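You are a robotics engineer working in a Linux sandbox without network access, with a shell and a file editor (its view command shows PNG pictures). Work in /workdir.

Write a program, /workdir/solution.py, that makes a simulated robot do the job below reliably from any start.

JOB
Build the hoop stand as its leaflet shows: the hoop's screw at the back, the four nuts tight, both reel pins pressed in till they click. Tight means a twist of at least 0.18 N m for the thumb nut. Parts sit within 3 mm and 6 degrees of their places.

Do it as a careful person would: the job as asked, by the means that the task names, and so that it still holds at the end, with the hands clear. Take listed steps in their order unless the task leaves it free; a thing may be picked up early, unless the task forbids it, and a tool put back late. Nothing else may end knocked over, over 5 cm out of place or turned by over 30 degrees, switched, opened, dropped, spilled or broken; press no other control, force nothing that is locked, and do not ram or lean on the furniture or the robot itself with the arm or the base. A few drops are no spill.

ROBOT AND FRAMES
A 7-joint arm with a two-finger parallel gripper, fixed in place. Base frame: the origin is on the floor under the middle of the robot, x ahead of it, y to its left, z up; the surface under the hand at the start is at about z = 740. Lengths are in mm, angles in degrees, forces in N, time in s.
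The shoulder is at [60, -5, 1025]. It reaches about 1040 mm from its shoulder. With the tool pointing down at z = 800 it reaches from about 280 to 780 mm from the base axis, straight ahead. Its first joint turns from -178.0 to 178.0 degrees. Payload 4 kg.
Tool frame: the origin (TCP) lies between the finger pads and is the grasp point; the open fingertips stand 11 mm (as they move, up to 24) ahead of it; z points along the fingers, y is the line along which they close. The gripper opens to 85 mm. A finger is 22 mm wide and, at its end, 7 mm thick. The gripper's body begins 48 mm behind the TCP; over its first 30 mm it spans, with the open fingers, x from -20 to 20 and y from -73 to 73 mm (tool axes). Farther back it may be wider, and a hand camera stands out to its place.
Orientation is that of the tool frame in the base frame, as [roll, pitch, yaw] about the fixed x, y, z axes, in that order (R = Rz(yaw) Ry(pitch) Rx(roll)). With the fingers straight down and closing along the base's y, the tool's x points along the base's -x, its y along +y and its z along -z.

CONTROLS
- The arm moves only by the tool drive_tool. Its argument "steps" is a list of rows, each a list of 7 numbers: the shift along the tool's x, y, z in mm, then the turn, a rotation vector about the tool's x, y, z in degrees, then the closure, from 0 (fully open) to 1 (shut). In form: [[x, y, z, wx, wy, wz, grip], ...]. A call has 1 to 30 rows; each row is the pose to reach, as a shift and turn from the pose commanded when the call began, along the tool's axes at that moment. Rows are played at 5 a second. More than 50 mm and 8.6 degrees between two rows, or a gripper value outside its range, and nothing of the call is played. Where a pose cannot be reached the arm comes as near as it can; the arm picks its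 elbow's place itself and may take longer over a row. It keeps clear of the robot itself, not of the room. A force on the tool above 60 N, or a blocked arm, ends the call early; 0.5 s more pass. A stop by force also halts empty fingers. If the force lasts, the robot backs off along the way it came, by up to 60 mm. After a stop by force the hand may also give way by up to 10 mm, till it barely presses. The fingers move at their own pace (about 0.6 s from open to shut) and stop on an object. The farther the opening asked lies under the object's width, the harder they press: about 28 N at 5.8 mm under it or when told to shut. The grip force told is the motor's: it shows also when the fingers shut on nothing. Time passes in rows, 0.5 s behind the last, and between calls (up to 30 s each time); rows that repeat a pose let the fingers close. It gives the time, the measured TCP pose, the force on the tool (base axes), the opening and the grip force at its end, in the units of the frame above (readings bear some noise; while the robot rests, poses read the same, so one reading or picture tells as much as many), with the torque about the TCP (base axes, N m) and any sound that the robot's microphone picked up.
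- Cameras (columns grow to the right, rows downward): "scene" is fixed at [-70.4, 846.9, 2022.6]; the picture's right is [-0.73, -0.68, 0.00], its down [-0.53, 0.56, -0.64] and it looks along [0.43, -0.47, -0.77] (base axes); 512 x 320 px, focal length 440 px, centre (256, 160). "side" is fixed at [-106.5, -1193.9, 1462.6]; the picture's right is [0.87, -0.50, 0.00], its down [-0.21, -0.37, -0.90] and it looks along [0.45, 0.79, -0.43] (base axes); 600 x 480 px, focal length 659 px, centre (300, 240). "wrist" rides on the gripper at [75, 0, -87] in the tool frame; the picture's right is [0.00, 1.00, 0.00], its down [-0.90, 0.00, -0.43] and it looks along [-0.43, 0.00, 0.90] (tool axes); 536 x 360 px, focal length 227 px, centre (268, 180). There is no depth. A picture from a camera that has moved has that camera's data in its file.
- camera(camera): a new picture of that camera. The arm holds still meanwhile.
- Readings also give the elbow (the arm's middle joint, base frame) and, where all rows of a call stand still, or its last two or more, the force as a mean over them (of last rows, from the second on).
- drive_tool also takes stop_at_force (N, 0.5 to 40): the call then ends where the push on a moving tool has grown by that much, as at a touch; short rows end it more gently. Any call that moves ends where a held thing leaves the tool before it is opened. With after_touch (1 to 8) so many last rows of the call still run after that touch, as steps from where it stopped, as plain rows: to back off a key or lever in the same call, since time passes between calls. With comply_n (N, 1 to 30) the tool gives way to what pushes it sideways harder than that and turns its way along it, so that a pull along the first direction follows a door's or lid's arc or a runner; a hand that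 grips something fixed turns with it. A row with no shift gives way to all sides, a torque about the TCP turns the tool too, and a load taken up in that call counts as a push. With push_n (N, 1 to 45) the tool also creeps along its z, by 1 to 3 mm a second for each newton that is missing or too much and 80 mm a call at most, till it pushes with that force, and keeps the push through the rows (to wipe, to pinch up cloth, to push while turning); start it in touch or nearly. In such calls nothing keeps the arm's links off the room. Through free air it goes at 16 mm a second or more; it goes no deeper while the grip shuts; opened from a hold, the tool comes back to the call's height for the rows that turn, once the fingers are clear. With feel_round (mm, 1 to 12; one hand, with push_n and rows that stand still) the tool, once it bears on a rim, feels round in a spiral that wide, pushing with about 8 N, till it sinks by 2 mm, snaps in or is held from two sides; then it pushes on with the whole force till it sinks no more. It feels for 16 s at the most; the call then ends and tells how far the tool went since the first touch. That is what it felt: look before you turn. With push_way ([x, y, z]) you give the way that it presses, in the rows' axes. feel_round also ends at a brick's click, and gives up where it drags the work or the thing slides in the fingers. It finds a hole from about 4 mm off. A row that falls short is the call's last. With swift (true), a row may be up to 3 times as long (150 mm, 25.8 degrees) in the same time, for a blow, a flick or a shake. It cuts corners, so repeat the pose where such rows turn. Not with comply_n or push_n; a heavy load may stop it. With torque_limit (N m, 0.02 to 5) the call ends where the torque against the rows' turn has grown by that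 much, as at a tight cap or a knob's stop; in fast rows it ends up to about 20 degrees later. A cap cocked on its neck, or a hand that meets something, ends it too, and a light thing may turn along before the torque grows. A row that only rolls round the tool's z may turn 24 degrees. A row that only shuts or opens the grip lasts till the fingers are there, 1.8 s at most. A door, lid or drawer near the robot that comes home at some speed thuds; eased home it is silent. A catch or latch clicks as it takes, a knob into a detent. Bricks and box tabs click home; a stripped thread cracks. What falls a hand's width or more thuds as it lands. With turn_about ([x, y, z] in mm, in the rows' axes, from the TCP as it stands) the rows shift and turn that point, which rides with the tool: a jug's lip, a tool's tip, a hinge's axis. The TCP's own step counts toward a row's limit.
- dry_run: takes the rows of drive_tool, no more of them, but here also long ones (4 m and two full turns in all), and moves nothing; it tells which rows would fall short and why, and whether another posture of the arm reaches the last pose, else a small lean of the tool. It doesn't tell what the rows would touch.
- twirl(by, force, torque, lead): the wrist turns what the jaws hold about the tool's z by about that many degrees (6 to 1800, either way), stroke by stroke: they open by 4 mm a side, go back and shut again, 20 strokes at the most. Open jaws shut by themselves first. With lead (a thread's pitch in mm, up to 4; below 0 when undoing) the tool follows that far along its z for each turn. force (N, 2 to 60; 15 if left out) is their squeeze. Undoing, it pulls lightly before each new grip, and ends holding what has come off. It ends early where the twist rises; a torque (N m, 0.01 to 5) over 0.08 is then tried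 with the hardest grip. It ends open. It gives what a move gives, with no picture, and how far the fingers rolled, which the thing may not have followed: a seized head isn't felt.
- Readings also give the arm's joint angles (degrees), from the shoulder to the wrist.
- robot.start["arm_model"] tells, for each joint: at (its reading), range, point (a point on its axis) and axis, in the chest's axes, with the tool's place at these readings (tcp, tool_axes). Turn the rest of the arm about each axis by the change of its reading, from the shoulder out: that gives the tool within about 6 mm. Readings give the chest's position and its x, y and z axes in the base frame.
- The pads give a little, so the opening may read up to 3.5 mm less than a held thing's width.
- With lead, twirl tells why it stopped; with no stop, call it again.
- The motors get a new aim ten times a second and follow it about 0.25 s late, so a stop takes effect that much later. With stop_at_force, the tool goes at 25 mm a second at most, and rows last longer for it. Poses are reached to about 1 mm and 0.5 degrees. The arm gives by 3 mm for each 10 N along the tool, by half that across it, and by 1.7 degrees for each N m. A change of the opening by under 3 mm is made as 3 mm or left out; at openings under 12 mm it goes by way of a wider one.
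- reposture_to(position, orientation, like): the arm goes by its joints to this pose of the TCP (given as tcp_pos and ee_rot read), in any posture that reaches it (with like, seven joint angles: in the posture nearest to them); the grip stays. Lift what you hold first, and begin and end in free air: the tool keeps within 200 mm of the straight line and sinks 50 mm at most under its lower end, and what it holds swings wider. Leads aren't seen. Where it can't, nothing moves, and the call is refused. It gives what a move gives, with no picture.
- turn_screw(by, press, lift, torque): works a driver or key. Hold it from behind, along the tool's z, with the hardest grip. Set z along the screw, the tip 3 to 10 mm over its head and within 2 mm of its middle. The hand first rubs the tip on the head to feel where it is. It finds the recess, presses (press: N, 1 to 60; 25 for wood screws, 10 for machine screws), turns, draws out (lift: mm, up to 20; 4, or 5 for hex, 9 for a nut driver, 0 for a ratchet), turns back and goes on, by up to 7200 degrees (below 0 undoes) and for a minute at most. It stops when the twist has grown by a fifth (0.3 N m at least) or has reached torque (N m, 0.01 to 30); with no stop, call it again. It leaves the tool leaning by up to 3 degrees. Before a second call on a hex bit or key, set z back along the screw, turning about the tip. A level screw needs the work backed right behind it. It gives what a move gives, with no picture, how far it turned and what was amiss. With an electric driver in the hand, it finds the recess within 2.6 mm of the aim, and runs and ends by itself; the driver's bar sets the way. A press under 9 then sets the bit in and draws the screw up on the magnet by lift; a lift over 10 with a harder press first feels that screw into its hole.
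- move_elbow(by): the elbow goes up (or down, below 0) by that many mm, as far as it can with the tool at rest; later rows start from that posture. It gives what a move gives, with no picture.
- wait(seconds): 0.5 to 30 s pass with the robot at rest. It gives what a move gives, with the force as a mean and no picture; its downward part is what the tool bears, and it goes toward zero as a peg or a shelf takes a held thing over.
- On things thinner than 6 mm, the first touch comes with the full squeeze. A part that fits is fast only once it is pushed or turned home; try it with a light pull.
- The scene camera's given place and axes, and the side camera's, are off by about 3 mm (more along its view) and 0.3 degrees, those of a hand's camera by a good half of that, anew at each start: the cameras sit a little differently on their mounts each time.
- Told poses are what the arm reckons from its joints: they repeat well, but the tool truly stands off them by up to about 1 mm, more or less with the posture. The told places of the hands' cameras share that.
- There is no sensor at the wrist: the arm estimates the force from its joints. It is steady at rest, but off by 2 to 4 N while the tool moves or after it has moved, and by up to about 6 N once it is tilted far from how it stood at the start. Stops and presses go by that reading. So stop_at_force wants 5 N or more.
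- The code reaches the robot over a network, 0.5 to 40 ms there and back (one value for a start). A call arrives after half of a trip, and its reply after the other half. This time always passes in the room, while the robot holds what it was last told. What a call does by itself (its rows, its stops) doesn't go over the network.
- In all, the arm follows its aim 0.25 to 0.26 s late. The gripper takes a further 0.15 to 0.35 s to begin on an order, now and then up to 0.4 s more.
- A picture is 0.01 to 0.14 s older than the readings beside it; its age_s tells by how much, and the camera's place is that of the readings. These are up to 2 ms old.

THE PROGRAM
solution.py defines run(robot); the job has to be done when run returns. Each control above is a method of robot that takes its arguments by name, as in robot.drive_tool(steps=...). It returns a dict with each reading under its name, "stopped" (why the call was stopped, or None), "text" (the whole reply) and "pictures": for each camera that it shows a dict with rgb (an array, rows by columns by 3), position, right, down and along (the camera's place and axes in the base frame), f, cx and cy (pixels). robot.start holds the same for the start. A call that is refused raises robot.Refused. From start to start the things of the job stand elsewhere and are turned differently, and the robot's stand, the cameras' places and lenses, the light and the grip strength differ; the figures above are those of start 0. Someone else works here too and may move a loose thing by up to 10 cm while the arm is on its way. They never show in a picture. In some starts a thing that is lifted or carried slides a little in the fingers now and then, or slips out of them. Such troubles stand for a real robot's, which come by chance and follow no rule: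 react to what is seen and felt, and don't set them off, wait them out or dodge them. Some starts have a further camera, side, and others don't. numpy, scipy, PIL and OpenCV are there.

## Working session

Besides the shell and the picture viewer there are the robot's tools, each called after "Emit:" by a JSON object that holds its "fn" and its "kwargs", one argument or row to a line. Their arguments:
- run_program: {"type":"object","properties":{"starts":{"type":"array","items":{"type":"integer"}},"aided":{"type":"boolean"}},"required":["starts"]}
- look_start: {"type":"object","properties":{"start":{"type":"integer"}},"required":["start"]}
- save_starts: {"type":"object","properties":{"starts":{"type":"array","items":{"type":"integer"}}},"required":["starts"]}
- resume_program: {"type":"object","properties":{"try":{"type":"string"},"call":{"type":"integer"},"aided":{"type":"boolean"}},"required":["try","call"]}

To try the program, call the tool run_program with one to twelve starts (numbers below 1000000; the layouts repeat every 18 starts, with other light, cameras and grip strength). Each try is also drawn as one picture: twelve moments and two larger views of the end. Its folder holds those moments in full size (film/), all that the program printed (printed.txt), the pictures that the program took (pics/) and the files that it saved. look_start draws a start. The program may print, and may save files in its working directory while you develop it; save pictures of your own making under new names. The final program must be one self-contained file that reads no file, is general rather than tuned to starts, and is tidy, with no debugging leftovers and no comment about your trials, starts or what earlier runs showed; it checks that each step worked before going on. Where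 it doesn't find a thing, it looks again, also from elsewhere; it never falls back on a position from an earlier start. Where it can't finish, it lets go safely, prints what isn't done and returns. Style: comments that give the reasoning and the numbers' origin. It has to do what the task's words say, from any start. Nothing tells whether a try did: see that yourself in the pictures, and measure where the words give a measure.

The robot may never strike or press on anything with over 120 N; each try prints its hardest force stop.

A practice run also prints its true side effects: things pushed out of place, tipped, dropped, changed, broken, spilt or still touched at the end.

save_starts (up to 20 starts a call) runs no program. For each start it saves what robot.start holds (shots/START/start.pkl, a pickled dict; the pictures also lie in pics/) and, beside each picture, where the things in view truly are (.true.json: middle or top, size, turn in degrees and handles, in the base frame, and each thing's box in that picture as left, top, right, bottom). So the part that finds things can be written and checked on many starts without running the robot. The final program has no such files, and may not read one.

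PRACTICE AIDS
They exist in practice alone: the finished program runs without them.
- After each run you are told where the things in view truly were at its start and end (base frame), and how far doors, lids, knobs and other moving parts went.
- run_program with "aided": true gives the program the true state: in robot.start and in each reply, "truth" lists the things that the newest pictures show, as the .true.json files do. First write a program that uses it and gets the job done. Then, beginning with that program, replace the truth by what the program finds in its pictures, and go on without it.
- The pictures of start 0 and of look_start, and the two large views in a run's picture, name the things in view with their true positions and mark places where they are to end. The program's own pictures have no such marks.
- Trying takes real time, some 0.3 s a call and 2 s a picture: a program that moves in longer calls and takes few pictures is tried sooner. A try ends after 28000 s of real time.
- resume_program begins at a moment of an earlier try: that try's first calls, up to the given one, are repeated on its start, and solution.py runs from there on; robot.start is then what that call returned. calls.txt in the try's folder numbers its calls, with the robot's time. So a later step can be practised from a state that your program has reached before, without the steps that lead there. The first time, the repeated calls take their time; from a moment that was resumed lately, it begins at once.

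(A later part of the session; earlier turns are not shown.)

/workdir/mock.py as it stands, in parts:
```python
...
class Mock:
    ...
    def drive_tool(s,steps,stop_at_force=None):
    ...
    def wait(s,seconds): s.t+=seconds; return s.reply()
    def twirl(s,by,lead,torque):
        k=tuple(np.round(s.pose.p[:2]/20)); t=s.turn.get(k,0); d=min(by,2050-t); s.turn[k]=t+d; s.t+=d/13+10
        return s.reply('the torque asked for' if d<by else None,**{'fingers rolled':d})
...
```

```bash
cd /workdir; awk '/STEP 11 /,0' runs/024_start218/log.txt | grep -v "^[0-9]*       \. .*00   $" | cut -c1-190 | head -150
```

```text
1549 STEP 11 reel pin call 666
1550       . 667 drive 1  [485.6, 324.9, 952.5] [-179.9, 0.0, 31.1] F [-0.2, 1.0, 1.1] w 25.60 j3,7 -3.70 -7.70   
1550 travel [602.92 79.00 831.51] top 952.50
1554       . 668 drive 13  [603.4, 78.9, 830.4] [179.8, 0.2, -67.7] F [-1.1, -1.4, 0.5] w 25.60 j3,7 20.10 -62.60   
1555 look 60 [603.90 79.70 830.60]
1555   refit pin block 0.80 49 [-0.96 -0.12 0.00] 0.05
1555   refit pincushion 0.74 56 [-0.96 0.53 0.00] 0.00
1555   refit green reel 0.72 87 [-0.37 0.87 0.00] 0.00
1555   refit reel pin 0.79 59 [0.31 -0.33 0.00] -0.03
1555 grip reel pin <577.5 142.1 751.4 y-68.0 l97.0> [603.20 78.66 766.51] yaw -67.98 tilt 0 w 6 26 slant 97.00
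1556       . 671 drive 1  [603.0, 78.4, 811.9] [-179.7, -0.1, -68.2] F [-0.4, -0.5, 0.8] w 25.60 j3,7 19.80 -62.50   
1559       . 672 drive 12 {'stop_at_force': 7} [602.6, 79.1, 766.9] [179.8, 0.0, -68.1] F [-0.9, 1.4, 0.1] w 25.60 j3,7 18.60 -61.70   
1560       . 673 drive 1  [602.6, 79.1, 766.9] [179.8, 0.0, -68.1] F [-1.3, 1.7, 0.9] w 5.60 j3,7 18.60 -61.70   
1560 put down reel pin <274.6 518.2 751.4 y-170.8 l97.0>
1560 travel [207.62 507.29 790.90] top 926.90
1562       . 674 drive 4  [602.7, 78.2, 927.0] [179.8, 0.0, -68.1] F [-0.6, 1.0, -0.9] w 5.60 j3,7 22.10 -65.40   
1564       . 675 drive 20  [555.2, 221.0, 926.9] [179.9, 0.3, -6.0] F [-0.1, 1.2, 0.0] w 0.00 j3,7 6.00 -26.90 stopped in row 9: the held thing left the tool; the commanded pose is  thud 
1564 TROUBLE the part slipped out of the fingers
1564 ASIDE pin block
1566       . 676 drive 1  [555.1, 221.3, 927.2] [180.0, 0.3, -6.0] F [0.1, 1.1, 0.1] w 70.40 j3,7 5.90 -26.90  thud 
1566 travel [653.13 119.40 832.44] top 927.20
1567       . 677 drive 6  [653.9, 119.3, 832.2] [180.0, 0.1, -47.8] F [-0.6, 1.6, 0.2] w 70.40 j3,7 15.30 -50.40   
1568 look 61 [653.40 119.40 832.40]
1568   refit pincushion 0.61 60 [-0.42 -0.29 0.00] 0.00
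1568   refit green reel 0.58 63 [-0.22 -0.35 0.00] 0.00
1568   refit reel pin 0.67 59 [0.19 -0.11 0.00] -0.28
1568   refit pin block 0.92 119 [0.16 -0.03 0.00] -0.22
1568 found reel pin [0.31, 0.29, 0.32] <621.8 -74.6 751.4 y141.2 l97.0>
1568 grip pin block <630.5 144.6 740.0 y131.9 l0.0> [653.19 119.27 767.44] yaw -48.12 tilt 0 w 50 70 slant 0.00
1570       . 680 drive 1  [653.6, 118.6, 812.2] [180.0, 0.0, -48.6] F [-0.9, 0.4, 0.2] w 70.40 j3,7 15.20 -50.80   
1573       . 681 drive 12 {'stop_at_force': 7} [652.8, 119.2, 767.1] [-180.0, 0.0, -48.1] F [0.9, -0.6, 2.6] w 70.40 j3,7 14.40 -49.80   
1575       . 682 drive 1  [652.8, 119.2, 767.0] [-180.0, 0.0, -48.1] F [0.6, -0.7, 2.4] w 50.00 j3,7 14.40 -49.90   
1575 put down pin block <653.5 163.9 740.0 y131.9 l0.0>
1575 travel [676.03 138.71 791.00] top 807.00
1576       . 683 drive 1  [652.8, 119.7, 807.5] [179.9, -0.1, -48.0] F [-1.8, 0.2, -0.4] w 50.00 j3,7 15.00 -50.50   
1576       . 684 drive 1  [675.9, 138.0, 806.3] [179.8, -0.1, -48.1] F [-0.1, 0.3, -0.4] w 50.00 j3,7 15.20 -52.60   
1577       . 685 drive 1  [676.8, 139.3, 792.2] [-179.6, 0.3, -48.1] F [-0.4, 0.9, -1.0] w 50.00 j3,7 14.70 -52.10   
1578 look 62 [676.30 139.40 791.60]
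1578   refit green reel 0.50 54 [-0.32 0.08 0.00] 0.00
1578   gauge pin block firm 0.78 80 [0.18 0.62 -0.35 -0.00 0.29 -0.01] slid 0.79 81 [0.68 0.56 -0.79 -0.02 -0.10 -0.01]
1579       . 688 drive 1  [677.0, 138.4, 776.9] [179.7, 0.1, -48.1] F [-0.4, 0.8, -1.6] w 50.00 j3,7 14.80 -52.40   
1580       . 689 drive 1  [676.7, 139.3, 777.9] [179.9, 0.4, -48.1] F [-0.5, 0.0, -1.1] w 50.00 j3,7 14.60 -52.10   
1580       . 690 drive 1  [676.9, 138.0, 777.3] [-179.6, 0.1, -48.1] F [-0.6, 0.8, -0.6] w 50.00 j3,7 14.50 -51.90   
1581       . 691 drive 1  [676.3, 139.8, 776.2] [179.9, 0.4, -48.1] F [-1.3, 0.9, 0.1] w 50.00 j3,7 14.60 -52.20   
1582       . 692 drive 1  [676.6, 138.4, 777.6] [180.0, 0.4, -48.1] F [-1.8, 0.9, 0.0] w 50.00 j3,7 14.60 -52.10   
1583       . 693 drive 1  [676.5, 138.5, 777.1] [179.9, 0.4, -48.1] F [-1.8, 0.9, 0.2] w 50.00 j3,7 14.60 -52.10   
1583       . 694 drive 1  [676.2, 139.6, 777.2] [180.0, 0.3, -48.1] F [-2.7, 1.0, 0.1] w 50.00 j3,7 14.60 -52.20   
1584       . 695 drive 1  [676.4, 138.6, 776.6] [179.9, 0.4, -48.1] F [-1.9, 0.6, -0.1] w 50.00 j3,7 14.60 -52.10   
1586       . 696 drive 5 {'stop_at_force': 5} [677.6, 138.8, 767.1] [-179.9, 0.1, -48.1] F [-0.4, 0.6, 0.9] w 50.00 j3,7 14.50 -52.00 stopped in row 5: the force on the tool changed by as mu
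1589 travel [569.19 113.20 807.79] top 842.00
1594       . 700 drive 20  [587.4, 118.1, 813.7] [-160.8, -37.6, 61.0] F [-0.1, 1.1, 0.1] w 26.50 j3,7 -40.50 80.90   
1595       . 701 drive 4  [569.3, 112.3, 808.3] [-179.9, -50.2, 91.0] F [0.8, 2.7, 0.0] w 26.50 j3,7 -50.50 104.70   
1596 look 63 [569.20 112.80 807.70]
1596   refit green reel 0.67 43 [1.43 -0.02 0.00] 0.00
1596   refit reel pin 0.80 70 [0.40 0.30 0.00] -0.08
1596   refit pin block 1.00 125 [1.62 -0.22 0.00] -0.21
1596 grip reel pin <568.1 219.4 751.4 y-89.3 l97.0> [568.80 163.29 766.01] yaw 90.74 tilt 50 w 6 26 slant 47.00
1596 travel [568.80 163.29 811.01] top 811.01
1599       . 704 move_ 0 {'by': 200} [569.1, 112.9, 807.8] [-179.7, -50.1, 90.8] F [-0.6, 1.9, 0.6] w 26.50 j3,7 -7.60 138.60   
1600       . 705 drive 2  [569.3, 163.1, 811.0] [179.5, -49.8, 91.1] F [-0.7, 2.0, -0.1] w 26.50 j3,7 -10.10 137.30   
1604       . 707 drive 1  [568.3, 163.5, 766.0] [-179.5, -50.4, 90.4] F [-2.0, 1.7, 0.0] w 5.60 j3,7 -10.10 141.20   
1604 travel [638.79 328.51 835.76] top 835.76
1605       . 708 drive 2  [567.7, 163.2, 825.9] [-179.8, -50.2, 90.3] F [0.5, 0.9, -0.8] w 5.60 j3,7 -10.10 135.70   
1611       . 710 drive 4  [638.6, 328.7, 835.5] [179.7, 46.7, -62.9] F [-0.9, 2.5, -0.1] w 5.60 j3,7 17.40 -60.30   
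1612 look 64 [639.30 328.60 836.70]
1612   refit base 0.40 107 [-0.96 0.04 0.00] 0.06
1612   gauge reel pin firm 0.57 24 [-0.51 -0.42 0.32 -0.02 0.14 0.01] slid 0.42 16 [-4.79 -0.29 0.75 -0.01 2.10 0.00]
1612       . 713 drive 1  [638.5, 328.4, 821.8] [-179.9, 46.8, -63.1] F [-0.1, 0.7, 0.3] w 5.60 j3,7 17.00 -58.90   
1614       . 714 drive 6 {'stop_at_force': 12} [638.6, 328.5, 815.6] [179.9, 46.9, -63.2] F [-0.7, 2.3, -0.7] w 5.90 j3,7 16.60 -58.90 stopped in row 6: the force on the tool changed by as m
1614   probe 10.11 [0.19 -0.03]
1616       . 716 drive 5 {'stop_at_force': 12} [639.3, 329.2, 815.2] [-179.9, 47.3, -62.3] F [-0.1, 2.4, -0.4] w 5.90 j3,7 16.10 -59.10 stopped in row 5: the force on the tool changed by as 
1616   probe 9.71 [0.89 0.67]
1617       . 717 drive 1  [638.2, 328.1, 818.1] [-179.9, 47.3, -62.4] F [1.1, 1.6, -0.1] w 5.90 j3,7 16.10 -58.90   
1619       . 719 drive 1  [639.2, 328.1, 817.4] [179.8, 46.8, -63.0] F [-0.8, 1.7, -0.9] w 5.90 j3,7 16.30 -59.30   
1620       . 720 drive 1  [638.6, 328.0, 818.0] [179.9, 46.8, -63.0] F [-1.2, 1.7, -0.1] w 5.90 j3,7 16.30 -59.10   
1621       . 721 drive 5 {'stop_at_force': 12} [638.8, 327.9, 814.9] [-179.8, 47.3, -62.6] F [-0.8, 1.7, 1.9] w 5.90 j3,7 15.70 -58.70 stopped in row 5: the force on the tool changed by as m
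1621   probe 9.41 [0.39 -0.63]
1622       . 722 drive 1  [638.8, 327.5, 818.2] [180.0, 46.7, -62.8] F [0.4, 1.4, -1.0] w 5.90 j3,7 16.00 -59.10   
1622       . 723 drive 1  [638.6, 329.4, 817.6] [179.9, 46.8, -62.8] F [0.3, 2.2, -0.3] w 5.90 j3,7 15.90 -59.30   
1623       . 724 drive 1  [639.5, 329.1, 817.5] [-179.8, 47.3, -62.6] F [-0.2, 1.8, -0.7] w 5.90 j3,7 15.60 -59.20   
1624       . 725 drive 1  [639.7, 329.3, 818.9] [180.0, 46.8, -63.3] F [0.1, 1.7, -1.1] w 5.90 j3,7 15.90 -59.40   
1625       . 726 drive 1  [638.6, 328.9, 818.7] [180.0, 46.8, -62.8] F [0.1, 0.6, -1.8] w 5.90 j3,7 15.80 -59.30   
1625       . 727 drive 1  [639.2, 329.2, 817.5] [179.9, 46.9, -62.8] F [-0.4, 1.9, -0.6] w 5.90 j3,7 15.80 -59.50   
1627       . 728 drive 5 {'stop_at_force': 12} [639.6, 329.6, 809.2] [-179.7, 47.1, -62.8] F [-0.3, 2.5, 0.7] w 5.90 j3,7 15.30 -58.70 stopped in row 5: the force on the tool changed by as m
1627   probe 3.71 [1.19 1.07]
1629       . 729 drive 8 {'stop_at_force': 24} [639.8, 330.3, 804.9] [-179.5, 47.4, -62.3] F [-2.5, 2.0, 11.2] w 5.90 j3,7 15.00 -58.40  snap 
1629   pressed -0.59 snap
1631       . 730 drive 1  [640.3, 330.0, 804.8] [-179.6, 47.4, -62.4] F [0.8, 2.5, -0.3] w 16.00 j3,7 14.90 -58.60   
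1632       . 731 drive 2  [639.0, 330.4, 870.2] [179.7, 46.6, -63.1] F [0.2, 1.4, 0.3] w 16.00 j3,7 14.90 -63.60   
1633 look 65 [638.90 330.50 870.50]
1633   refit base 0.43 117 [-0.05 -0.11 0.00] 0.10
1633 CONFIRM reel pin 0.71 59 [-1.13 0.08 -0.74 -1.01 0.99 0.02]
1633 STEP 12 reel pin call 733
1634       . 734 drive 1  [638.9, 330.5, 870.4] [179.7, 46.7, -63.0] F [0.0, 2.4, 1.2] w 38.00 j3,7 14.80 -63.60   
1634 travel [615.61 -69.61 831.41] top 870.40
1638       . 735 drive 19  [615.6, -69.2, 830.9] [-179.8, -0.1, -38.7] F [0.6, 1.6, -1.1] w 38.00 j3,7 33.00 -10.70   
1640 look 66 [615.70 -69.00 830.60]
1640   refit pincushion 0.71 55 [0.80 0.79 0.00] 0.00
1640   refit purple reel 0.61 66 [-0.62 0.17 0.00] 0.00
1640   refit reel pin 0.24 21 [-5.87 -6.88 0.00] -5.86
1640 lost reel pin <621.8 -74.6 751.4 y141.2 l97.0> 0.72
1640 found reel pin [0.32, 0.36, 0.32] <471.8 63.1 751.4 y-45.9 l97.0>
1640 grip reel pin <471.8 63.1 751.4 y-45.9 l97.0> [506.04 27.82 766.01] yaw 134.14 tilt 50 w 6 26 slant 47.00
1642       . 738 drive 1  [615.7, -69.0, 830.7] [-179.9, -0.1, -38.7] F [0.6, 1.6, -0.9] w 25.90 j3,7 33.00 -10.90   
1642 travel [540.72 -7.91 807.79] top 830.70
1643       . 739 move_ 0 {'by': 200} [615.9, -69.1, 831.0] [-179.9, -0.1, -38.8] F [-0.5, 0.1, -0.6] w 25.90 j3,7 18.30 -19.80   
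1648       . 740 drive 20  [562.9, -23.5, 814.1] [-152.1, -23.0, 78.9] F [0.6, 1.1, 0.2] w 25.90 j3,7 -22.10 93.10   
1650       . 741 drive 8  [540.7, -8.5, 807.9] [179.7, -50.0, 134.3] F [0.8, 2.4, -0.3] w 25.90 j3,7 -35.80 137.10   
1651 look 67 [540.80 -8.50 808.00]
1651   refit reel pin 0.27 24 [0.12 0.35 0.00] 0.42
1651   refit pin block 0.90 63 [0.44 0.52 0.00] 0.31
1651 found reel pin [0.42, 0.37, 0.3] <305.8 223.9 751.4 y-41.6 l97.0>
1651 grip reel pin <305.8 223.9 751.4 y-41.6 l97.0> [331.72 200.81 758.04] yaw 48.36 tilt 0 w 70 85 slant 97.00
1653       . 744 drive 1  [540.8, -8.5, 808.1] [179.6, -50.2, 134.5] F [0.5, 2.9, -0.8] w 85.10 j3,7 -35.90 137.20   
1653 travel [331.72 200.81 823.04] top 823.04
1655       . 745 move_ 0 {'by': 200} [540.8, -8.4, 808.3] [179.6, -50.2, 134.5] F [0.2, 1.5, 0.0] w 85.10 j3,7 -10.70 148.70   
1662       . 747 drive 7  [331.8, 200.8, 822.5] [-179.8, 0.1, 48.4] F [0.3, 1.5, 0.0] w 85.10 j3,7 23.50 32.80   
1662 look 68 [332.10 200.70 822.50]
1662   refit base 0.00 0 [0.00 0.00 0.00] 0.00
1662   refit reel pin 0.17 16 [2.31 8.60 0.00] -6.16
1662 found reel pin [0.33, 0.29, 0.18] <187.2 353.3 751.4 y-48.3 l97.0>
1662 grip reel pin <187.2 353.3 751.4 y-48.3 l97.0> [210.26 327.34 758.04] yaw 41.66 tilt 0 w 70 85 slant 97.00
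1664       . 750 drive 1  [332.1, 200.8, 822.5] [-179.8, 0.2, 48.5] F [0.6, 2.0, 0.0] w 85.10 j3,7 23.50 32.90   
1664 travel [210.26 327.34 823.04] top 823.04
1666       . 751 drive 9  [210.3, 327.3, 822.5] [179.6, 0.2, 41.7] F [0.0, -0.3, -0.2] w 85.10 j3,7 27.20 -1.10   
1668 look 69 [210.50 327.30 822.90]
1668   refit base 0.00 0 [0.00 0.00 0.00] 0.00
1668   refit reel pin 0.10 9 [-3.89 5.49 0.00] -8.65
1668 found reel pin [0.34, 0.3, 0.29] <61.8 479.5 751.4 y-48.2 l97.0>
1668 grip reel pin <61.8 479.5 751.4 y-48.2 l97.0> [84.92 453.61 758.04] yaw 41.76 tilt 0 w 70 85 slant 97.00
1668 travel [84.92 453.61 803.04] top 822.90
1670       . 754 drive 6  [84.3, 454.4, 802.3] [179.9, -0.1, 41.6] F [0.9, -0.9, -0.4] w 85.10 j3,7 26.40 -22.70   
1671       . 755 drive 1  [85.5, 454.2, 803.7] [-179.9, -0.1, 41.6] F [0.4, 0.4, -0.8] w 85.10 j3,7 26.40 -22.60   
1674       . 756 drive 12 {'stop_at_force': 7} [85.1, 453.2, 757.3] [180.0, -0.1, 41.6] F [-1.1, 1.0, -0.4] w 85.10 j3,7 22.80 -20.40   
1676       . 757 drive 1  [84.2, 455.8, 763.7] [-180.0, -0.1, 41.9] F [-0.7, 1.4, 11.4] w 0.00 j3,7 23.30 -20.70   
1678       . 758 drive 1  [84.0, 456.0, 763.6] [-179.9, -0.1, 41.9] F [1.5, 0.7, 1.2] w 85.10 j3,7 23.10 -20.80   
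1679       . 759 drive 2  [84.9, 453.6, 833.3] [-180.0, -0.1, 42.0] F [-0.6, 2.2, -0.7] w 85.10 j3,7 26.90 -24.90   
1679 TROUBLE the jaws did not shut on the reel pin
1681       . 760 drive 1  [85.1, 453.0, 832.6] [-180.0, -0.1, 42.0] F [0.3, 1.0, -0.7] w 38.30 j3,7 26.90 -24.90   
1681 travel [67.07 473.60 831.41] top 832.60
1684       . 761 drive 12  [67.3, 474.8, 831.4] [-179.7, 0.2, 132.0] F [1.0, 1.3, -0.4] w 38.30 j3,7 3.00 45.30   
1685 look 70 [67.00 474.60 831.30]
1685   refit reel pin 0.28 24 [-0.01 -5.66 0.00] 2.97
1685 found reel pin [0.34, 0.35, 0.33] <203.0 333.7 751.4 y135.8 l97.0>
1685 grip reel pin <203.0 333.7 751.4 y135.8 l97.0> [162.77 372.82 766.01] yaw -44.20 tilt 50 w 6 26 slant 47.00
1687       . 764 drive 1  [67.0, 474.7, 831.4] [-179.7, 0.2, 131.8] F [1.1, 1.5, -0.2] w 25.60 j3,7 3.10 45.20   
1687 travel [127.08 407.53 807.79] top 831.40
1691       . 765 drive 20  [110.6, 429.1, 814.9] [151.6, -19.9, 16.0] F [-1.3, 0.0, 0.2] w 25.60 j3,7 20.90 -86.10   
1694       . 766 drive 9  [127.2, 407.1, 807.8] [179.8, -49.8, -44.1] F [0.6, -0.9, 0.2] w 25.60 j3,7 17.70 -145.90   
1695 look 71 [126.80 407.30 807.80]
```

```bash
cd /workdir; awk '/STEP 11 /,/STEP 13 /' runs/024_start215/log.txt | grep -v "^[0-9]*       \. [0-9]* drive 1 .*0   $" | grep -v "refit\|probe\|stop_at_force': 12" | cut -c1-190 | head -120
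```

```text
1389 STEP 11 reel pin call 504
1389 ASIDE pin block
1390 travel [543.29 238.44 832.44] top 952.90
1393       . 506 drive 10  [543.5, 238.2, 831.7] [-179.9, -0.1, -40.5] F [1.9, 0.9, -1.2] w 70.30 j3,7 12.80 -58.20   
1394 look 62 [543.20 238.20 832.20]
1394 grip pin block <556.8 226.4 740.0 y139.6 l0.0> [543.09 238.08 767.44] yaw -40.39 tilt 0 w 50 70 slant 0.00
1398       . 510 drive 12 {'stop_at_force': 7} [543.1, 239.0, 766.8] [179.8, 0.2, -40.3] F [2.1, 0.8, -0.1] w 70.30 j3,7 11.50 -56.80   
1400 put down pin block <579.8 245.7 740.0 y139.6 l0.0>
1400 travel [566.21 257.24 792.10] top 808.10
1401       . 513 drive 2  [543.1, 237.5, 807.1] [-179.5, -0.1, -40.8] F [2.0, 0.9, -1.7] w 50.20 j3,7 12.40 -57.60   
1404 look 63 [566.80 257.30 793.00]
1404   gauge pin block firm 0.77 92 [0.38 0.75 -0.27 0.01 -0.12 0.02] slid 0.81 97 [1.40 0.74 -1.24 -0.01 0.63 0.04]
1406       . 519 drive 5 {'stop_at_force': 5} [566.8, 257.8, 768.2] [-179.8, 0.0, -40.3] F [1.4, -0.7, -1.0] w 50.20 j3,7 11.80 -58.20 stopped in row 5: the force on the tool changed by as m
1408       . 521 drive 2  [566.5, 257.6, 842.8] [-179.9, 0.0, -40.3] F [2.1, -0.4, -2.9] w 62.30 j3,7 13.00 -59.20   
1410 travel [491.61 219.33 831.41] top 843.00
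1413       . 523 drive 17  [492.0, 218.7, 831.6] [179.6, 0.0, 88.0] F [1.6, 1.6, 0.3] w 38.40 j3,7 -21.20 45.40   
1414 look 64 [492.00 218.90 831.20]
1414 grip reel pin <491.4 204.4 751.4 y87.6 l97.0> [491.99 219.28 766.41] yaw 87.58 tilt 0 w 18 38 slant 97.00
1418       . 527 drive 12 {'stop_at_force': 7} [491.8, 219.5, 765.2] [-179.9, -0.2, 87.2] F [1.8, -0.2, 0.5] w 38.40 j3,7 -18.40 42.90   
1419 put down reel pin <634.2 42.6 751.4 y-117.5 l97.0>
1419 travel [627.05 28.94 790.40] top 826.40
1420       . 529 drive 2  [491.4, 219.5, 826.3] [179.9, -0.3, 87.3] F [1.4, 1.7, -1.3] w 17.10 j3,7 -21.20 44.90   
1425       . 530 drive 20  [602.8, 81.3, 826.6] [-179.9, 0.1, -70.1] F [1.0, 0.5, -0.3] w 0.00 j3,7 20.40 -64.90 stopped in row 20: the held thing left the tool; the commanded pose is  
1425 TROUBLE the part slipped out of the fingers
1426 travel [584.66 158.93 831.51] top 831.51
1428       . 532 drive 5  [584.7, 159.3, 831.5] [179.9, 0.0, -35.9] F [1.7, -0.4, -1.8] w 25.80 j3,7 11.90 -45.00   
1429 look 65 [584.80 159.00 831.60]
1429 found reel pin [0.9, 0.53, 0.0] <632.1 32.6 751.4 y118.5 l97.0>
1429 grip reel pin <528.9 198.9 751.4 y-36.1 l97.0> [577.04 163.76 766.51] yaw -36.10 tilt 0 w 6 26 slant 97.00
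1433       . 536 drive 12 {'stop_at_force': 7} [577.3, 163.3, 766.2] [179.9, 0.1, -36.1] F [1.2, 0.8, -0.3] w 25.80 j3,7 10.80 -44.60   
1434 put down reel pin <163.5 552.2 751.4 y-158.9 l97.0>
1434 travel [107.60 530.54 790.20] top 926.20
1436       . 538 drive 5  [578.0, 163.8, 926.4] [180.0, -0.4, -36.0] F [0.9, 0.9, -1.0] w 6.10 j3,7 13.20 -47.20   
1441       . 539 drive 20  [307.8, 474.4, 927.6] [179.9, -0.2, 122.2] F [2.4, 0.2, -1.2] w 6.10 j3,7 -28.00 45.90   
1444       . 540 drive 10  [107.7, 530.1, 927.3] [-180.0, 0.2, -159.0] F [3.4, 2.0, -1.0] w 6.10 j3,7 -46.40 92.20   
1445       . 541 drive 4  [106.9, 530.8, 789.5] [180.0, -0.1, -158.7] F [0.5, 0.9, 0.2] w 6.10 j3,7 -40.40 86.70   
1446 look 66 [106.90 530.70 789.40]
1446   gauge reel pin firm 0.00 0 [0.00 0.00 0.00 0.00 0.00 0.00] slid 0.00 0 [0.00 0.00 0.00 0.00 0.00 0.00]
1450       . 547 drive 5 {'stop_at_force': 5} [107.5, 530.4, 766.0] [180.0, -0.2, -158.7] F [1.9, 0.2, 0.8] w 6.10 j3,7 -39.10 85.70 stopped in row 5: the force on the tool changed by as muc
1451       . 549 drive 2  [107.4, 530.3, 841.3] [179.9, -0.1, -158.7] F [2.1, 0.9, -0.5] w 17.90 j3,7 -43.10 88.90   
1452 travel [64.68 513.95 807.79] top 841.00
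1454       . 551 move_ 0 {'by': 200} [107.6, 530.5, 841.2] [179.9, -0.1, -158.7] F [1.4, -1.3, -0.6] w 25.80 j3,7 -11.20 109.40   
1460       . 552 drive 20  [78.1, 519.7, 818.1] [149.9, -15.1, 85.2] F [1.5, -0.3, -0.4] w 25.80 j3,7 9.20 -57.20   
1464       . 553 drive 10  [65.3, 513.6, 807.7] [-179.7, -50.3, 21.0] F [0.8, -1.7, -1.0] w 25.80 j3,7 -10.50 -150.10   
1464 look 67 [65.30 513.50 807.70]
1464 grip reel pin <167.6 542.8 751.4 y-164.8 l97.0> [113.36 528.07 766.01] yaw 15.16 tilt 50 w 6 26 slant 47.00
1464 travel [113.36 528.07 811.01] top 811.01
1466       . 556 drive 2  [113.4, 528.1, 810.8] [180.0, -49.8, 15.1] F [0.4, -2.2, -1.9] w 25.80 j3,7 -9.10 -145.90   
1468       . 557 drive 12 {'stop_at_force': 7} [113.6, 527.9, 766.1] [179.9, -50.0, 15.0] F [0.6, -1.8, -1.1] w 25.80 j3,7 -7.70 -150.20   
1470 travel [543.17 378.21 835.76] top 946.20
1471       . 559 drive 5  [114.2, 528.3, 947.1] [179.9, -49.8, 15.0] F [1.5, -1.3, -0.7] w 5.70 j3,7 -12.50 -129.90   
1476       . 560 drive 20  [542.9, 378.7, 946.6] [-180.0, 47.1, -43.7] F [1.3, 1.4, -2.0] w 5.70 j3,7 -34.40 -73.20   
1477       . 561 drive 3  [543.3, 378.7, 835.4] [-179.9, 46.9, -43.6] F [1.4, 0.6, 0.1] w 5.70 j3,7 -34.20 -66.90   
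1478 look 68 [543.20 378.40 835.30]
1478   gauge reel pin firm 0.49 23 [-0.33 -0.77 0.24 -0.03 0.12 0.01] slid 0.49 23 [-1.10 -0.78 0.08 -0.03 0.93 0.01]
1482       . 566 drive 8 {'stop_at_force': 24} [543.6, 379.0, 805.6] [-179.5, 47.3, -43.0] F [-0.4, -0.7, 13.6] w 6.10 j3,7 -33.50 -64.70  snap 
1482   pressed 0.03 snap
1485       . 568 drive 2  [542.9, 380.2, 871.0] [180.0, 46.2, -43.5] F [1.6, 0.0, -1.0] w 16.00 j3,7 -33.40 -68.60   
1486 look 69 [542.60 379.90 870.00]
1486 CONFIRM reel pin 0.57 48 [0.47 -0.13 -0.62 -0.02 0.11 0.00]
1486 STEP 12 reel pin call 570
1488 travel [615.54 63.12 823.04] top 870.10
1489       . 572 move_ 0 {'by': 200} [542.5, 379.9, 870.2] [179.9, 46.3, -44.0] F [1.8, 1.2, -1.0] w 85.10 j3,7 -16.70 -62.70   
1494       . 573 drive 20  [617.9, 103.9, 828.6] [-173.6, 0.1, 19.1] F [1.1, 1.5, -1.4] w 85.10 j3,7 -15.30 6.60   
1495       . 574 drive 3  [615.1, 63.7, 823.3] [179.7, -0.2, 28.4] F [1.0, 2.1, -0.9] w 85.10 j3,7 -13.70 12.70   
1496 look 70 [615.20 63.90 823.60]
1496 grip reel pin <632.1 31.9 751.4 y118.4 l97.0> [615.54 62.47 758.04] yaw 28.40 tilt 0 w 70 85 slant 97.00
1500       . 578 drive 12 {'stop_at_force': 7} [614.9, 62.9, 758.2] [180.0, 0.2, 28.4] F [2.7, 0.4, -0.2] w 85.10 j3,7 -12.30 12.00   
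1501 put down reel pin <644.8 25.9 751.4 y-177.5 l97.0>
1501 travel [610.13 24.19 782.80] top 782.80
1504       . 581 drive 10  [610.6, 23.4, 783.5] [179.8, -0.1, 92.5] F [1.4, 1.5, -1.1] w 69.50 j3,7 -29.00 68.90   
1506 look 71 [610.70 23.80 783.40]
1506   gauge reel pin firm 0.66 53 [-0.06 0.24 -0.19 0.07 0.05 0.08] slid 0.69 55 [-0.79 -0.12 -0.35 0.35 0.02 2.71]
1510       . 588 drive 5 {'stop_at_force': 5} [610.7, 23.2, 759.0] [179.9, -0.2, 92.3] F [0.5, 1.0, 0.6] w 69.50 j3,7 -27.90 68.00 stopped in row 5: the force on the tool changed by as much 
1512       . 590 drive 2  [609.8, 23.6, 834.5] [179.8, -0.2, 92.3] F [1.4, 1.3, -0.1] w 82.10 j3,7 -30.70 70.40   
1514 travel [588.72 23.39 846.01] top 846.01
1515       . 592 move_ 0 {'by': 200} [610.1, 23.7, 833.9] [179.8, -0.2, 92.3] F [0.9, 0.4, 0.5] w 26.20 j3,7 -14.40 80.90   
1519       . 593 drive 18  [588.6, 22.9, 846.2] [-179.8, -50.2, 2.4] F [0.4, -1.1, -1.1] w 26.20 j3,7 -15.00 13.20   
1520 look 72 [588.50 23.40 846.00]
1520 grip reel pin <643.9 24.7 751.4 y-177.5 l97.0> [587.81 22.26 766.01] yaw 2.51 tilt 50 w 6 26 slant 47.00
1520 travel [587.81 22.26 811.01] top 846.00
1524       . 597 drive 12 {'stop_at_force': 7} [587.9, 22.1, 766.5] [-179.9, -50.0, 2.5] F [1.1, -0.4, 0.7] w 26.20 j3,7 -13.60 13.30   
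1525 travel [507.80 344.96 835.93] top 846.50
1526       . 599 drive 2  [587.3, 22.2, 846.9] [-179.9, -49.9, 2.0] F [0.7, -0.9, -0.6] w 5.70 j3,7 -14.70 13.20   
1530       . 600 drive 20  [528.9, 304.6, 845.0] [-166.7, 36.5, -19.6] F [2.9, 1.4, -1.0] w 5.70 j3,7 -18.10 -38.60   
1532       . 601 drive 3  [508.6, 345.3, 846.4] [179.8, 46.8, -28.5] F [1.8, -0.1, -1.9] w 5.70 j3,7 -17.20 -51.70   
1533 look 73 [507.00 345.10 836.10]
1533   gauge reel pin firm 0.46 22 [-0.27 -0.52 0.17 -0.02 0.14 0.01] slid 0.29 11 [-12.97 -0.05 1.20 -0.01 12.71 0.00]
1549       . 620 drive 8 {'stop_at_force': 24} [510.3, 345.9, 806.2] [180.0, 47.5, -28.3] F [-0.1, -1.9, 17.4] w 6.10 j3,7 -16.60 -49.60  snap 
1549   pressed 0.38 snap
1552       . 622 drive 2  [509.1, 346.7, 870.4] [-179.9, 46.6, -28.8] F [0.7, 1.0, -2.0] w 16.00 j3,7 -16.90 -53.00   
1553 look 74 [508.30 347.10 870.80]
1553 CONFIRM reel pin 0.60 50 [-1.26 0.05 -1.94 -0.45 0.93 -0.00]
1553 STEP 13 green reel call 624
```

```bash
cd /workdir; python - <<'E'
import glob,re
for f in sorted(glob.glob('runs/02[34]_*/log.txt')):
    for l in open(f):
        m=re.match(r'(\d+)\s+gauge (.*) firm (\S+) (\d+) \[(.*)\] slid (\S+) (\d+) \[(.*)\]',l)
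        if m and int(m[7])>1.12*int(m[4])+2: print(f[9:18],m[1],m[2],m[3],m[4],m[7],'ACC' if int(m[7])>1.2*int(m[4])+3 else '   ',m[8])
E
grep -h CONFIRM runs/024*/log.txt | cut -d' ' -f3- | sort | awk '{print}' | cut -c1-90 | column -c 200 | head -50
```

```text
start215/ 100 pillar 0.75 45 55     0.10 -1.30 -2.53 0.73 0.18 0.00
start215/ 190 pillar 0.82 41 49     -0.44 -0.70 -2.43 0.28 -0.30 -0.00
start215/ 220 pillar 0.81 34 41     -0.10 -0.73 -4.97 0.31 -0.03 0.00
start215/ 962 thumb nut 0.63 26 32     0.50 -5.18 -3.87 -9.69 -0.00 0.00
start215/ 1625 pincushion 0.48 40 50     0.42 -0.58 -0.10 0.79 -2.88 0.00
start216/ 329 clamp ring 0.08 23 35 ACC -4.38 0.88 -3.34 0.13 -6.77 -0.25
start216/ 331 clamp ring 0.12 33 45 ACC -4.98 0.97 -4.24 -1.27 6.36 5.87
start216/ 333 clamp ring 0.21 54 191 ACC -4.02 -3.14 1.91 -0.81 11.69 4.67
start216/ 363 thumb nut 0.62 26 32     -2.87 1.91 -3.24 -0.71 -0.71 0.00
start216/ 848 thumb nut 0.62 26 32     0.53 -5.58 -5.52 -4.90 -0.00 0.00
start217/ 94 pillar 0.75 45 56     -0.88 -0.89 -2.60 0.84 -0.70 0.00
start217/ 154 pillar 0.77 48 57     -1.17 -0.69 -2.63 0.59 -0.86 0.00
start217/ 949 thumb nut 0.67 31 39     -7.32 1.83 -6.74 2.45 9.14 -0.00
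start218/ 98 pillar 0.79 44 54     -0.50 -1.16 -2.35 0.89 -0.19 0.00
start219/ 96 pillar 0.77 44 54     -0.71 -0.97 -2.98 0.57 -0.49 0.00
start219/ 125 pillar 0.84 47 56     -1.06 -0.11 -2.43 -0.14 -0.59 0.00
start219/ 156 pillar 0.80 47 58     -0.74 -0.81 -2.65 0.53 -0.81 0.00
start219/ 186 pillar 0.73 40 57 ACC 0.16 -0.92 -3.10 0.10 -0.48 -0.00
start219/ 324 thumb nut 0.69 29 36     -6.58 -0.39 -7.42 -0.00 5.42 0.00
start219/ 496 thumb nut 0.63 29 35     -5.43 2.43 -6.42 2.11 3.68 0.00
start220/ 95 pillar 0.69 40 52 ACC -1.59 -0.98 -3.23 1.42 -1.30 0.00
start220/ 145 pillar 0.74 43 51     -2.24 -1.48 -3.82 1.30 -1.17 0.00
start220/ 188 pillar 0.71 34 43     -1.11 -0.51 -4.03 1.02 -1.73 0.00
start220/ 392 pillar 0.67 33 43 ACC -1.42 -0.76 -4.47 0.78 -1.20 0.00
start220/ 678 thumb nut 0.61 25 38 ACC -7.19 2.01 -8.28 1.23 4.59 0.00bash: column: command not found
```

```bash
cd /workdir; awk '/STEP 6 /,/STEP 8 /' runs/024_start216/log.txt | grep -v "^[0-9]*       \. [0-9]* drive 1 .*0   $" | cut -c1-190 | head -80; grep -h CONFIRM runs/024*/log.txt | cut -d' ' -f3- | sort | awk '{n=$1; if($2!~/^[0-9]/){n=$1" "$2; $1=""}; printf "%s%s", (n!=p?"\n"n": ":"; "), $2" "$3" "$4" "$5" "$6; p=n}'
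```

```text
310 STEP 6 clamp ring call 242
312 travel [722.62 400.59 830.32] top 931.30
315       . 244 drive 11  [724.1, 398.7, 831.0] [179.9, -20.0, 31.3] F [-3.6, 0.8, 0.3] w 36.00 j3,7 -24.40 -11.70   
316 look 31 [723.90 398.80 830.70]
316   refit clamp ring 0.84 286 [-0.12 -1.47 0.00] 0.07
316 grip clamp ring <711.5 469.9 740.0 y31.4 l0.0> [741.57 410.70 769.24] yaw 31.35 tilt 20 w 15.50 35.50 slant 20.00
316 travel [741.57 410.70 814.24] top 830.70
321       . 249 drive 12 {'stop_at_force': 7} [741.8, 410.9, 768.5] [179.9, -20.0, 31.4] F [-1.2, 0.0, 1.2] w 36.00 j3,7 -23.20 -10.50   
323 travel [492.77 -21.92 912.60] top 912.60
324       . 251 drive 4  [741.4, 411.2, 908.1] [179.8, -20.0, 31.4] F [-0.6, 0.1, 0.7] w 15.60 j3,7 -24.10 -6.40   
328       . 252 drive 15  [491.3, -21.2, 911.5] [-179.7, -20.0, -1.7] F [-1.0, 2.2, -1.4] w 15.20 j3,7 -24.20 -14.30   
329 look 32 [491.40 -21.60 911.30]
329   refit base 0.68 161 [-0.43 -1.52 0.00] -0.06
329   gauge clamp ring firm 0.08 23 [0.47 -0.36 -0.04 -0.03 -0.70 -0.04] slid 0.13 35 [-4.38 0.88 -3.34 0.13 -6.77 -0.25]
331 look 33 [500.70 -23.90 915.90]
331   refit base 0.76 190 [-0.33 0.05 0.00] 0.00
331   gauge clamp ring firm 0.12 33 [-0.79 -0.10 -0.40 -0.07 -0.07 -0.18] slid 0.17 45 [-4.98 0.97 -4.24 -1.27 6.36 5.87]
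332       . 258 drive 2  [494.7, -26.8, 919.2] [-178.1, -19.5, -7.5] F [-1.7, 0.6, -0.4] w 15.20 j3,7 -20.90 -15.60   
333 look 34 [494.80 -27.00 919.20]
333   refit base 0.66 157 [0.40 -0.13 0.00] -0.08
333   gauge clamp ring firm 0.21 54 [-0.19 0.72 -0.05 0.00 0.25 0.01] slid 0.83 191 [-4.02 -3.14 1.91 -0.81 11.69 4.67]
333 travel [486.61 -23.29 915.25] top 935.25
335       . 262 drive 3  [486.9, -22.6, 935.4] [-175.7, -30.8, -13.6] F [0.2, 2.1, -0.5] w 15.20 j3,7 -11.00 -31.70   
337 look 35 [486.90 -23.40 915.40]
337   refit base 0.67 146 [0.33 0.18 0.00] 0.05
337   gauge clamp ring firm 0.83 191 [0.44 0.04 0.09 -0.19 0.11 0.02] slid 0.84 193 [0.36 -0.02 0.29 -0.29 0.12 0.00]
341       . 269 drive 8 {'stop_at_force': 6.0} [486.6, -23.4, 872.4] [-175.2, -30.9, -13.4] F [0.1, 1.1, 1.3] w 15.20 j3,7 11.40 -35.90 stopped in row 8: the force on the tool changed by as 
341   probe -1.52 [0.16 -0.15]
343       . 271 drive 2  [486.0, -22.9, 948.1] [-175.3, -30.9, -13.4] F [-2.1, 0.0, 1.8] w 25.20 j3,7 -16.80 -25.60   
344 look 36 [486.20 -23.10 947.20]
344   refit base 0.67 142 [-0.18 0.01 0.00] -0.05
344 CONFIRM clamp ring 0.76 183 [-0.62 0.55 -0.13 0.19 0.01 0.20]
344 STEP 7 thumb nut call 273
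346 travel [308.96 -14.88 832.11] top 947.30
349       . 275 drive 10  [308.4, -15.0, 853.0] [179.9, 9.9, -45.2] F [-0.6, 1.0, 1.0] w 45.20 j3,7 -15.10 -35.60   
350 look 37 [308.80 -14.90 831.90]
350   refit base 0.97 58 [0.27 0.85 0.00] 0.09
350   refit pincushion 0.64 63 [0.53 0.01 0.00] 0.00
350   refit thumb nut 0.72 42 [0.13 0.34 0.00] 0.00
350   refit thumb nut 0.67 39 [0.05 0.23 0.00] 0.00
350   refit thumb nut 0.78 45 [0.06 0.21 0.00] 0.00
350 grip thumb nut <299.3 -4.8 740.0 y0.0 l0.0> [301.11 -6.55 768.09] yaw -45.00 tilt -10 w 25 45 slant 10.00
354       . 280 drive 12 {'stop_at_force': 7} [301.4, -6.7, 767.7] [-179.7, 9.9, -45.0] F [-0.1, 1.1, 1.6] w 45.20 j3,7 -11.90 -37.60   
356 put down thumb nut <535.0 275.0 740.0 y90.1 l0.0>
356 travel [536.96 276.96 791.70] top 927.70
358       . 282 drive 5  [301.4, -6.3, 928.1] [-179.6, 9.9, -45.0] F [-1.4, 0.8, 1.0] w 25.20 j3,7 -15.40 -33.70   
361       . 283 drive 13  [537.1, 277.0, 925.9] [-179.8, 10.4, 45.3] F [-0.8, -0.7, -2.2] w 25.20 j3,7 -31.90 -0.20   
362       . 284 drive 4  [537.4, 277.5, 792.5] [179.9, 9.8, 45.2] F [-1.0, 0.7, -0.3] w 25.20 j3,7 -29.80 -4.20   
363 look 38 [537.00 277.30 792.40]
363   gauge thumb nut firm 0.62 26 [-0.73 -0.54 0.04 -0.04 -0.04 0.00] slid 0.73 32 [-2.87 1.91 -3.24 -0.71 -0.71 0.00]
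371       . 295 drive 5 {'stop_at_force': 5} [536.1, 278.6, 768.2] [180.0, 10.2, 44.8] F [-1.6, 2.2, 0.7] w 25.20 j3,7 -28.80 -4.90 stopped in row 5: the force on the tool changed by as much
373       . 297 drive 2  [536.2, 278.0, 843.7] [179.9, 10.1, 44.8] F [-0.7, 1.1, 0.4] w 37.20 j3,7 -30.00 -2.90   
374 travel [535.00 275.00 831.56] top 843.00
375       . 299 drive 4  [535.0, 274.6, 831.8] [179.8, -0.3, 30.1] F [0.4, 0.8, 0.3] w 45.60 j3,7 -27.40 -18.00   
376 look 39 [535.00 274.70 831.80]
376   refit thumb nut 0.72 42 [-0.54 1.27 0.00] 0.00
376 grip thumb nut <534.5 276.3 740.0 y90.1 l0.0> [534.46 276.27 766.56] yaw 30.00 tilt 0 w 25 45 slant 0.00
381       . 304 drive 12 {'stop_at_force': 7} [534.2, 275.7, 766.1] [180.0, 0.0, 30.5] F [-1.0, -0.3, 0.9] w 45.20 j3,7 -25.80 -20.00   
382 travel [557.73 -17.86 909.70] top 909.70
384       . 306 drive 4  [534.4, 276.3, 907.3] [-179.9, -0.4, 30.4] F [-2.2, 1.6, 0.1] w 24.80 j3,7 -29.50 -15.20   
386       . 307 drive 8  [556.5, -17.4, 910.7] [179.7, 0.1, -1.6] F [-0.7, 1.5, 0.3] w 24.80 j3,7 -23.50 -12.40   
387 look 40 [556.70 -17.30 910.50]
387   refit base 0.76 186 [-1.57 -1.01 0.00] 0.20
387   gauge thumb nut firm 0.78 31 [-0.11 -0.86 -0.05 -0.05 -0.03 0.00] slid 0.79 33 [-3.26 4.77 -6.43 5.78 3.33 0.00]
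391       . 314 drive 4 {'stop_at_force': 6.0} [556.1, -18.2, 883.4] [179.8, 0.1, -1.3] F [-0.8, 1.2, 1.0] w 24.80 j3,7 -22.60 -12.60 stopped in row 4: the force on the tool changed by as mu
391   probe -0.35 [0.52 -0.08]
393       . 316 drive 2  [555.6, -19.0, 958.6] [179.8, -0.1, -1.3] F [-0.8, -0.2, -2.0] w 34.80 j3,7 -23.70 -10.10   
394 look 41 [555.50 -18.70 958.00]
394   refit base 0.75 184 [0.35 0.56 0.00] -0.03
394 CONFIRM thumb nut 0.72 42 [-0.21 -0.32 -0.47 0.04 -0.02 -0.00]
396 travel [556.29 -18.13 948.56] top 958.00
397 look 42 [556.50 -17.40 948.90]
397   refit base 0.74 172 [-0.05 -0.16 0.00] -0.02
397   refit thumb nut 0.74 43 [0.25 -0.34 0.00] 0.00
397 grip thumb nut <556.5 -18.7 857.0 y58.7 l0.0> [556.48 -18.65 883.56] yaw 0.00 tilt 0 w 25 45 slant 0.00
401       . 324 drive 12 {'stop_at_force': 7} [556.4, -18.6, 883.4] [179.8, 0.2, 0.2] F [-0.9, 2.6, 0.0] w 44.90 j3,7 -21.90 -10.60   
464       . 325 twirl 0 {'by': 900, 'lead': 1, 'torque': 0.26} [557.2, -18.0, 881.0] [179.9, 0.2, 179.8] F [-0.1, 1.8, 1.3] w 37.60 j3,7 46.70 -150.30   900.00
524       . 326 twirl 0 {'by': 900.0, 'lead': 1, 'torque': 0.26} [557.0, -17.9, 879.3] [179.7, 0.3, 149.8] F [-0.1, 1.0, 0.4] w 37.60 j3,7 54.20 -175.70   750.00
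548       . 327 twirl 0 {'by': 150.0, 'lead': 1, 'torque': 0.26} [557.5, -18.3, 878.8] [-180.0, 0.5, 179.8] F [-1.7, -0.4, -0.2] w 37.60 j3,7 46.90 -150.00   150.00
550       . 329 drive 2  [557.0, -18.4, 954.8] [-180.0, 0.6, 179.8] F [-3.2, 1.6, 0.1] w 44.90 j3,7 50.20 -153.90   

clamp ring: ring 0.61 215 [0.11 -0.61; ring 0.76 183 [-0.62 0.55; ring 0.76 264 [-0.29 -0.23; ring 0.78 274 [0.45 -0.11; ring 0.80 217 [0.00 -0.41; ring 0.82 289 [0.19 -0.07
green reel: reel 0.44 48 [0.62 -0.31
hoop: 0.68 208 [0.36 0.17 0.80; 0.75 229 [-0.57 -0.53 0.00; 0.75 233 [0.16 0.06 -0.18; 0.79 242 [0.15 0.18 -0.08; 0.80 244 [0.18 0.47 -0.45; 0.80 248 [-0.68 -0.09 0.21
pillar: 0.69 62 [-0.58 -0.12 0.93; 0.72 65 [-0.82 -0.37 0.48; 0.76 68 [-0.81 -0.14 -0.18; 0.77 69 [0.71 0.35 -0.03; 0.78 70 [-0.05 0.98 0.94; 0.78 70 [0.26 -0.52 0.51; 0.80 72 [-1.07 -0.20 -0.65; 0.80 72 [0.12 0.15 -0.17; 0.80 72 [0.40 -0.00 0.31; 0.80 72 [0.57 1.05 0.26; 0.81 73 [0.92 0.36 0.17; 0.82 74 [0.23 0.29 0.52; 0.82 74 [0.79 0.36 0.71; 0.82 74 [0.92 -0.54 0.05; 0.84 76 [0.07 0.02 0.28; 0.86 77 [-0.11 0.01 0.31; 0.87 78 [0.01 -1.15 0.13; 0.87 78 [0.23 0.50 0.99; 0.87 78 [0.32 0.06 0.49; 0.88 79 [-0.03 0.22 0.36; 0.88 79 [-0.03 0.43 0.91; 0.89 80 [-0.55 0.07 0.51; 0.91 82 [-0.02 -0.19 0.18; 0.97 87 [0.11 -0.08 0.04
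pincushion: 0.59 66 [-0.76 0.27 -0.63
purple reel: reel 0.38 41 [-0.83 0.61
reel pin: pin 0.57 48 [0.47 -0.13; pin 0.60 50 [-1.26 0.05; pin 0.71 59 [-1.13 0.08
seat ring: ring 0.68 258 [0.55 -0.03; ring 0.72 288 [-0.37 -0.26; ring 0.75 285 [0.68 -0.05; ring 0.78 294 [0.71 -0.25; ring 0.79 301 [0.43 -0.11; ring 0.88 349 [0.09 0.17
thumb nut: nut 0.19 11 [-1.53 -0.28; nut 0.67 39 [-0.11 -0.28; nut 0.67 39 [0.61 -0.18; nut 0.69 40 [-0.32 -0.05; nut 0.71 41 [0.24 -0.68; nut 0.72 42 [-0.02 -1.06; nut 0.72 42 [-0.21 -0.32; nut 0.72 42 [-0.68 -0.05; nut 0.72 42 [0.44 -0.16; nut 0.76 44 [-0.24 -0.25; nut 0.76 44 [-0.58 -0.14; nut 0.76 44 [0.56 -0.33; nut 0.78 45 [-0.19 -0.48; nut 0.78 45 [0.06 -0.21; nut 0.78 45 [0.48 -0.56; nut 0.79 46 [-0.21 -0.39; nut 0.79 46 [0.49 -0.35; nut 0.81 47 [0.13 -0.62; nut 0.81 47 [0.47 -0.13; nut 0.81 47 [0.71 -0.12; nut 0.84 49 [0.21 -0.34
```

```bash
cd /workdir; sed -n 596,606p runs/024_start216/log.txt | cut -c1-200; cat > old/e20.py <<'E'
import numpy as np
def run(robot):
    f=open('log.txt','w')
    def show(tag,o):
        print(tag,o['time'],o['tcp_pos'],o['ee_rot'],'F',o['wrist_force'],'M',o['moment'],'w',o['grip_width'],o['grip_force'],'j',o['joint angles'][2],o['joint angles'][6],(o['stopped'] or '')[:90],o.get('heard') or '',file=f,flush=True); return o
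    def truth():
        o=robot.camera(camera='wrist')
        print('    ',[(t['name'][-4:],t['centre'],t['yaw']) for t in o['truth'] if 'base' in t['name'] or 'nut' in t['name'] and np.hypot(t['centre'][0]-436,t['centre'][1]+14)<30],file=f,flush=True)
    def roll(tag,by,g,step=24,lead=1,hold=0,**kw):
        n=int(np.ceil(abs(by)/step))
        rows=[[0,0,lead*by*min(k,n)/n/360,0,0,by*min(k,n)/n,g] for k in range(1,n+1+hold)]
        return show(tag,robot.drive_tool(steps=rows,**kw))
    def jaws(g): return show('jaws',robot.drive_tool(steps=[[0]*6+[g]]))
    OPEN=1-35/85
    o=show('wait',robot.wait(seconds=.5)); print(o['text'],file=f); truth()
    roll('back',-84,OPEN,lead=0)
    for k in range(16):
        jaws(1); o=roll('fwd%d'%k,168,1,torque_limit=0.12)
        if k==0: print(o['text'],file=f)
        if k in (0,1,5): truth()
        if o['stopped']: print(o['text'],file=f); break
        jaws(OPEN); roll('back',-168,OPEN,lead=0)
    truth()
    show('wait',robot.wait(seconds=.5)); show('wait',robot.wait(seconds=.5)); show('wait',robot.wait(seconds=2))
    jaws(OPEN); show('wait',robot.wait(seconds=1)); roll('back',-90,OPEN,lead=0); show('wait',robot.wait(seconds=1)); roll('free',10,OPEN,step=3,hold=2); jaws(1); truth()
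    for k in range(10):
        roll('slow',9,1,step=3,hold=3); truth()
    jaws(OPEN); show('wait',robot.wait(seconds=1))
    for lim in (.1,.15,.2,.25,.3):
        roll('back',-40,OPEN,lead=0); jaws(1); roll('lim%.2f'%lim,45,1,step=3,torque_limit=lim); truth(); jaws(OPEN)
    for lim in (.1,.15,.2):
        roll('back',-40,OPEN,lead=0); roll('freelim%.2f'%lim,45,OPEN,step=3,torque_limit=lim)
    for lim in (.2,.22):
        roll('back',-60,OPEN,lead=0); o=show('twirl',robot.twirl(by=60,force=60,torque=lim,lead=1)); print(o['text'][-300:],file=f); truth()
E
cp old/e20.py solution.py
```

```text
1073       . 447 drive 1  [438.0, -14.5, 957.6] [180.0, 0.0, -0.7] F [0.1, 1.5, -0.4] w 44.90 j3,7 4.60 3.20   
1073 travel [437.44 -14.23 948.56] top 957.60
1074       . 448 drive 1  [437.4, -14.1, 948.7] [-180.0, 0.0, -0.2] F [0.2, 1.3, 0.6] w 44.90 j3,7 4.40 3.60   
1075 look 56 [437.50 -14.50 948.90]
1075   refit base 0.64 155 [0.06 -0.03 0.00] 0.01
1075   refit thumb nut 0.74 43 [-0.27 -0.49 0.00] 0.00
1075 grip thumb nut <437.2 -14.8 857.0 y43.9 l0.0> [437.23 -14.75 883.56] yaw 0.00 tilt 0 w 25 45 slant 0.00
1075       . 451 drive 1  [437.1, -14.2, 928.4] [-180.0, 0.0, -0.2] F [0.2, 1.3, 0.7] w 44.90 j3,7 4.40 3.80   
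1078       . 452 drive 12 {'stop_at_force': 7} [437.4, -14.7, 883.1] [-180.0, 0.0, 0.3] F [0.0, 0.4, 0.1] w 44.90 j3,7 4.00 4.80   
1142       . 453 twirl 0 {'by': 900, 'lead': 1, 'torque': 0.26} [436.1, -14.7, 880.1] [179.6, 0.2, 179.8] F [-0.9, 1.2, -0.9] w 37.60 j3,7 60.50 -140.60   900.00
1202       . 454 twirl 0 {'by': 900, 'lead': 1, 'torque': 0.26} [435.8, -14.4, 878.2] [179.2, -0.1, 130.3] F [-0.9, 0.3, -0.6] w 37.60 j3,7 79.30 -175.30   770.00
```

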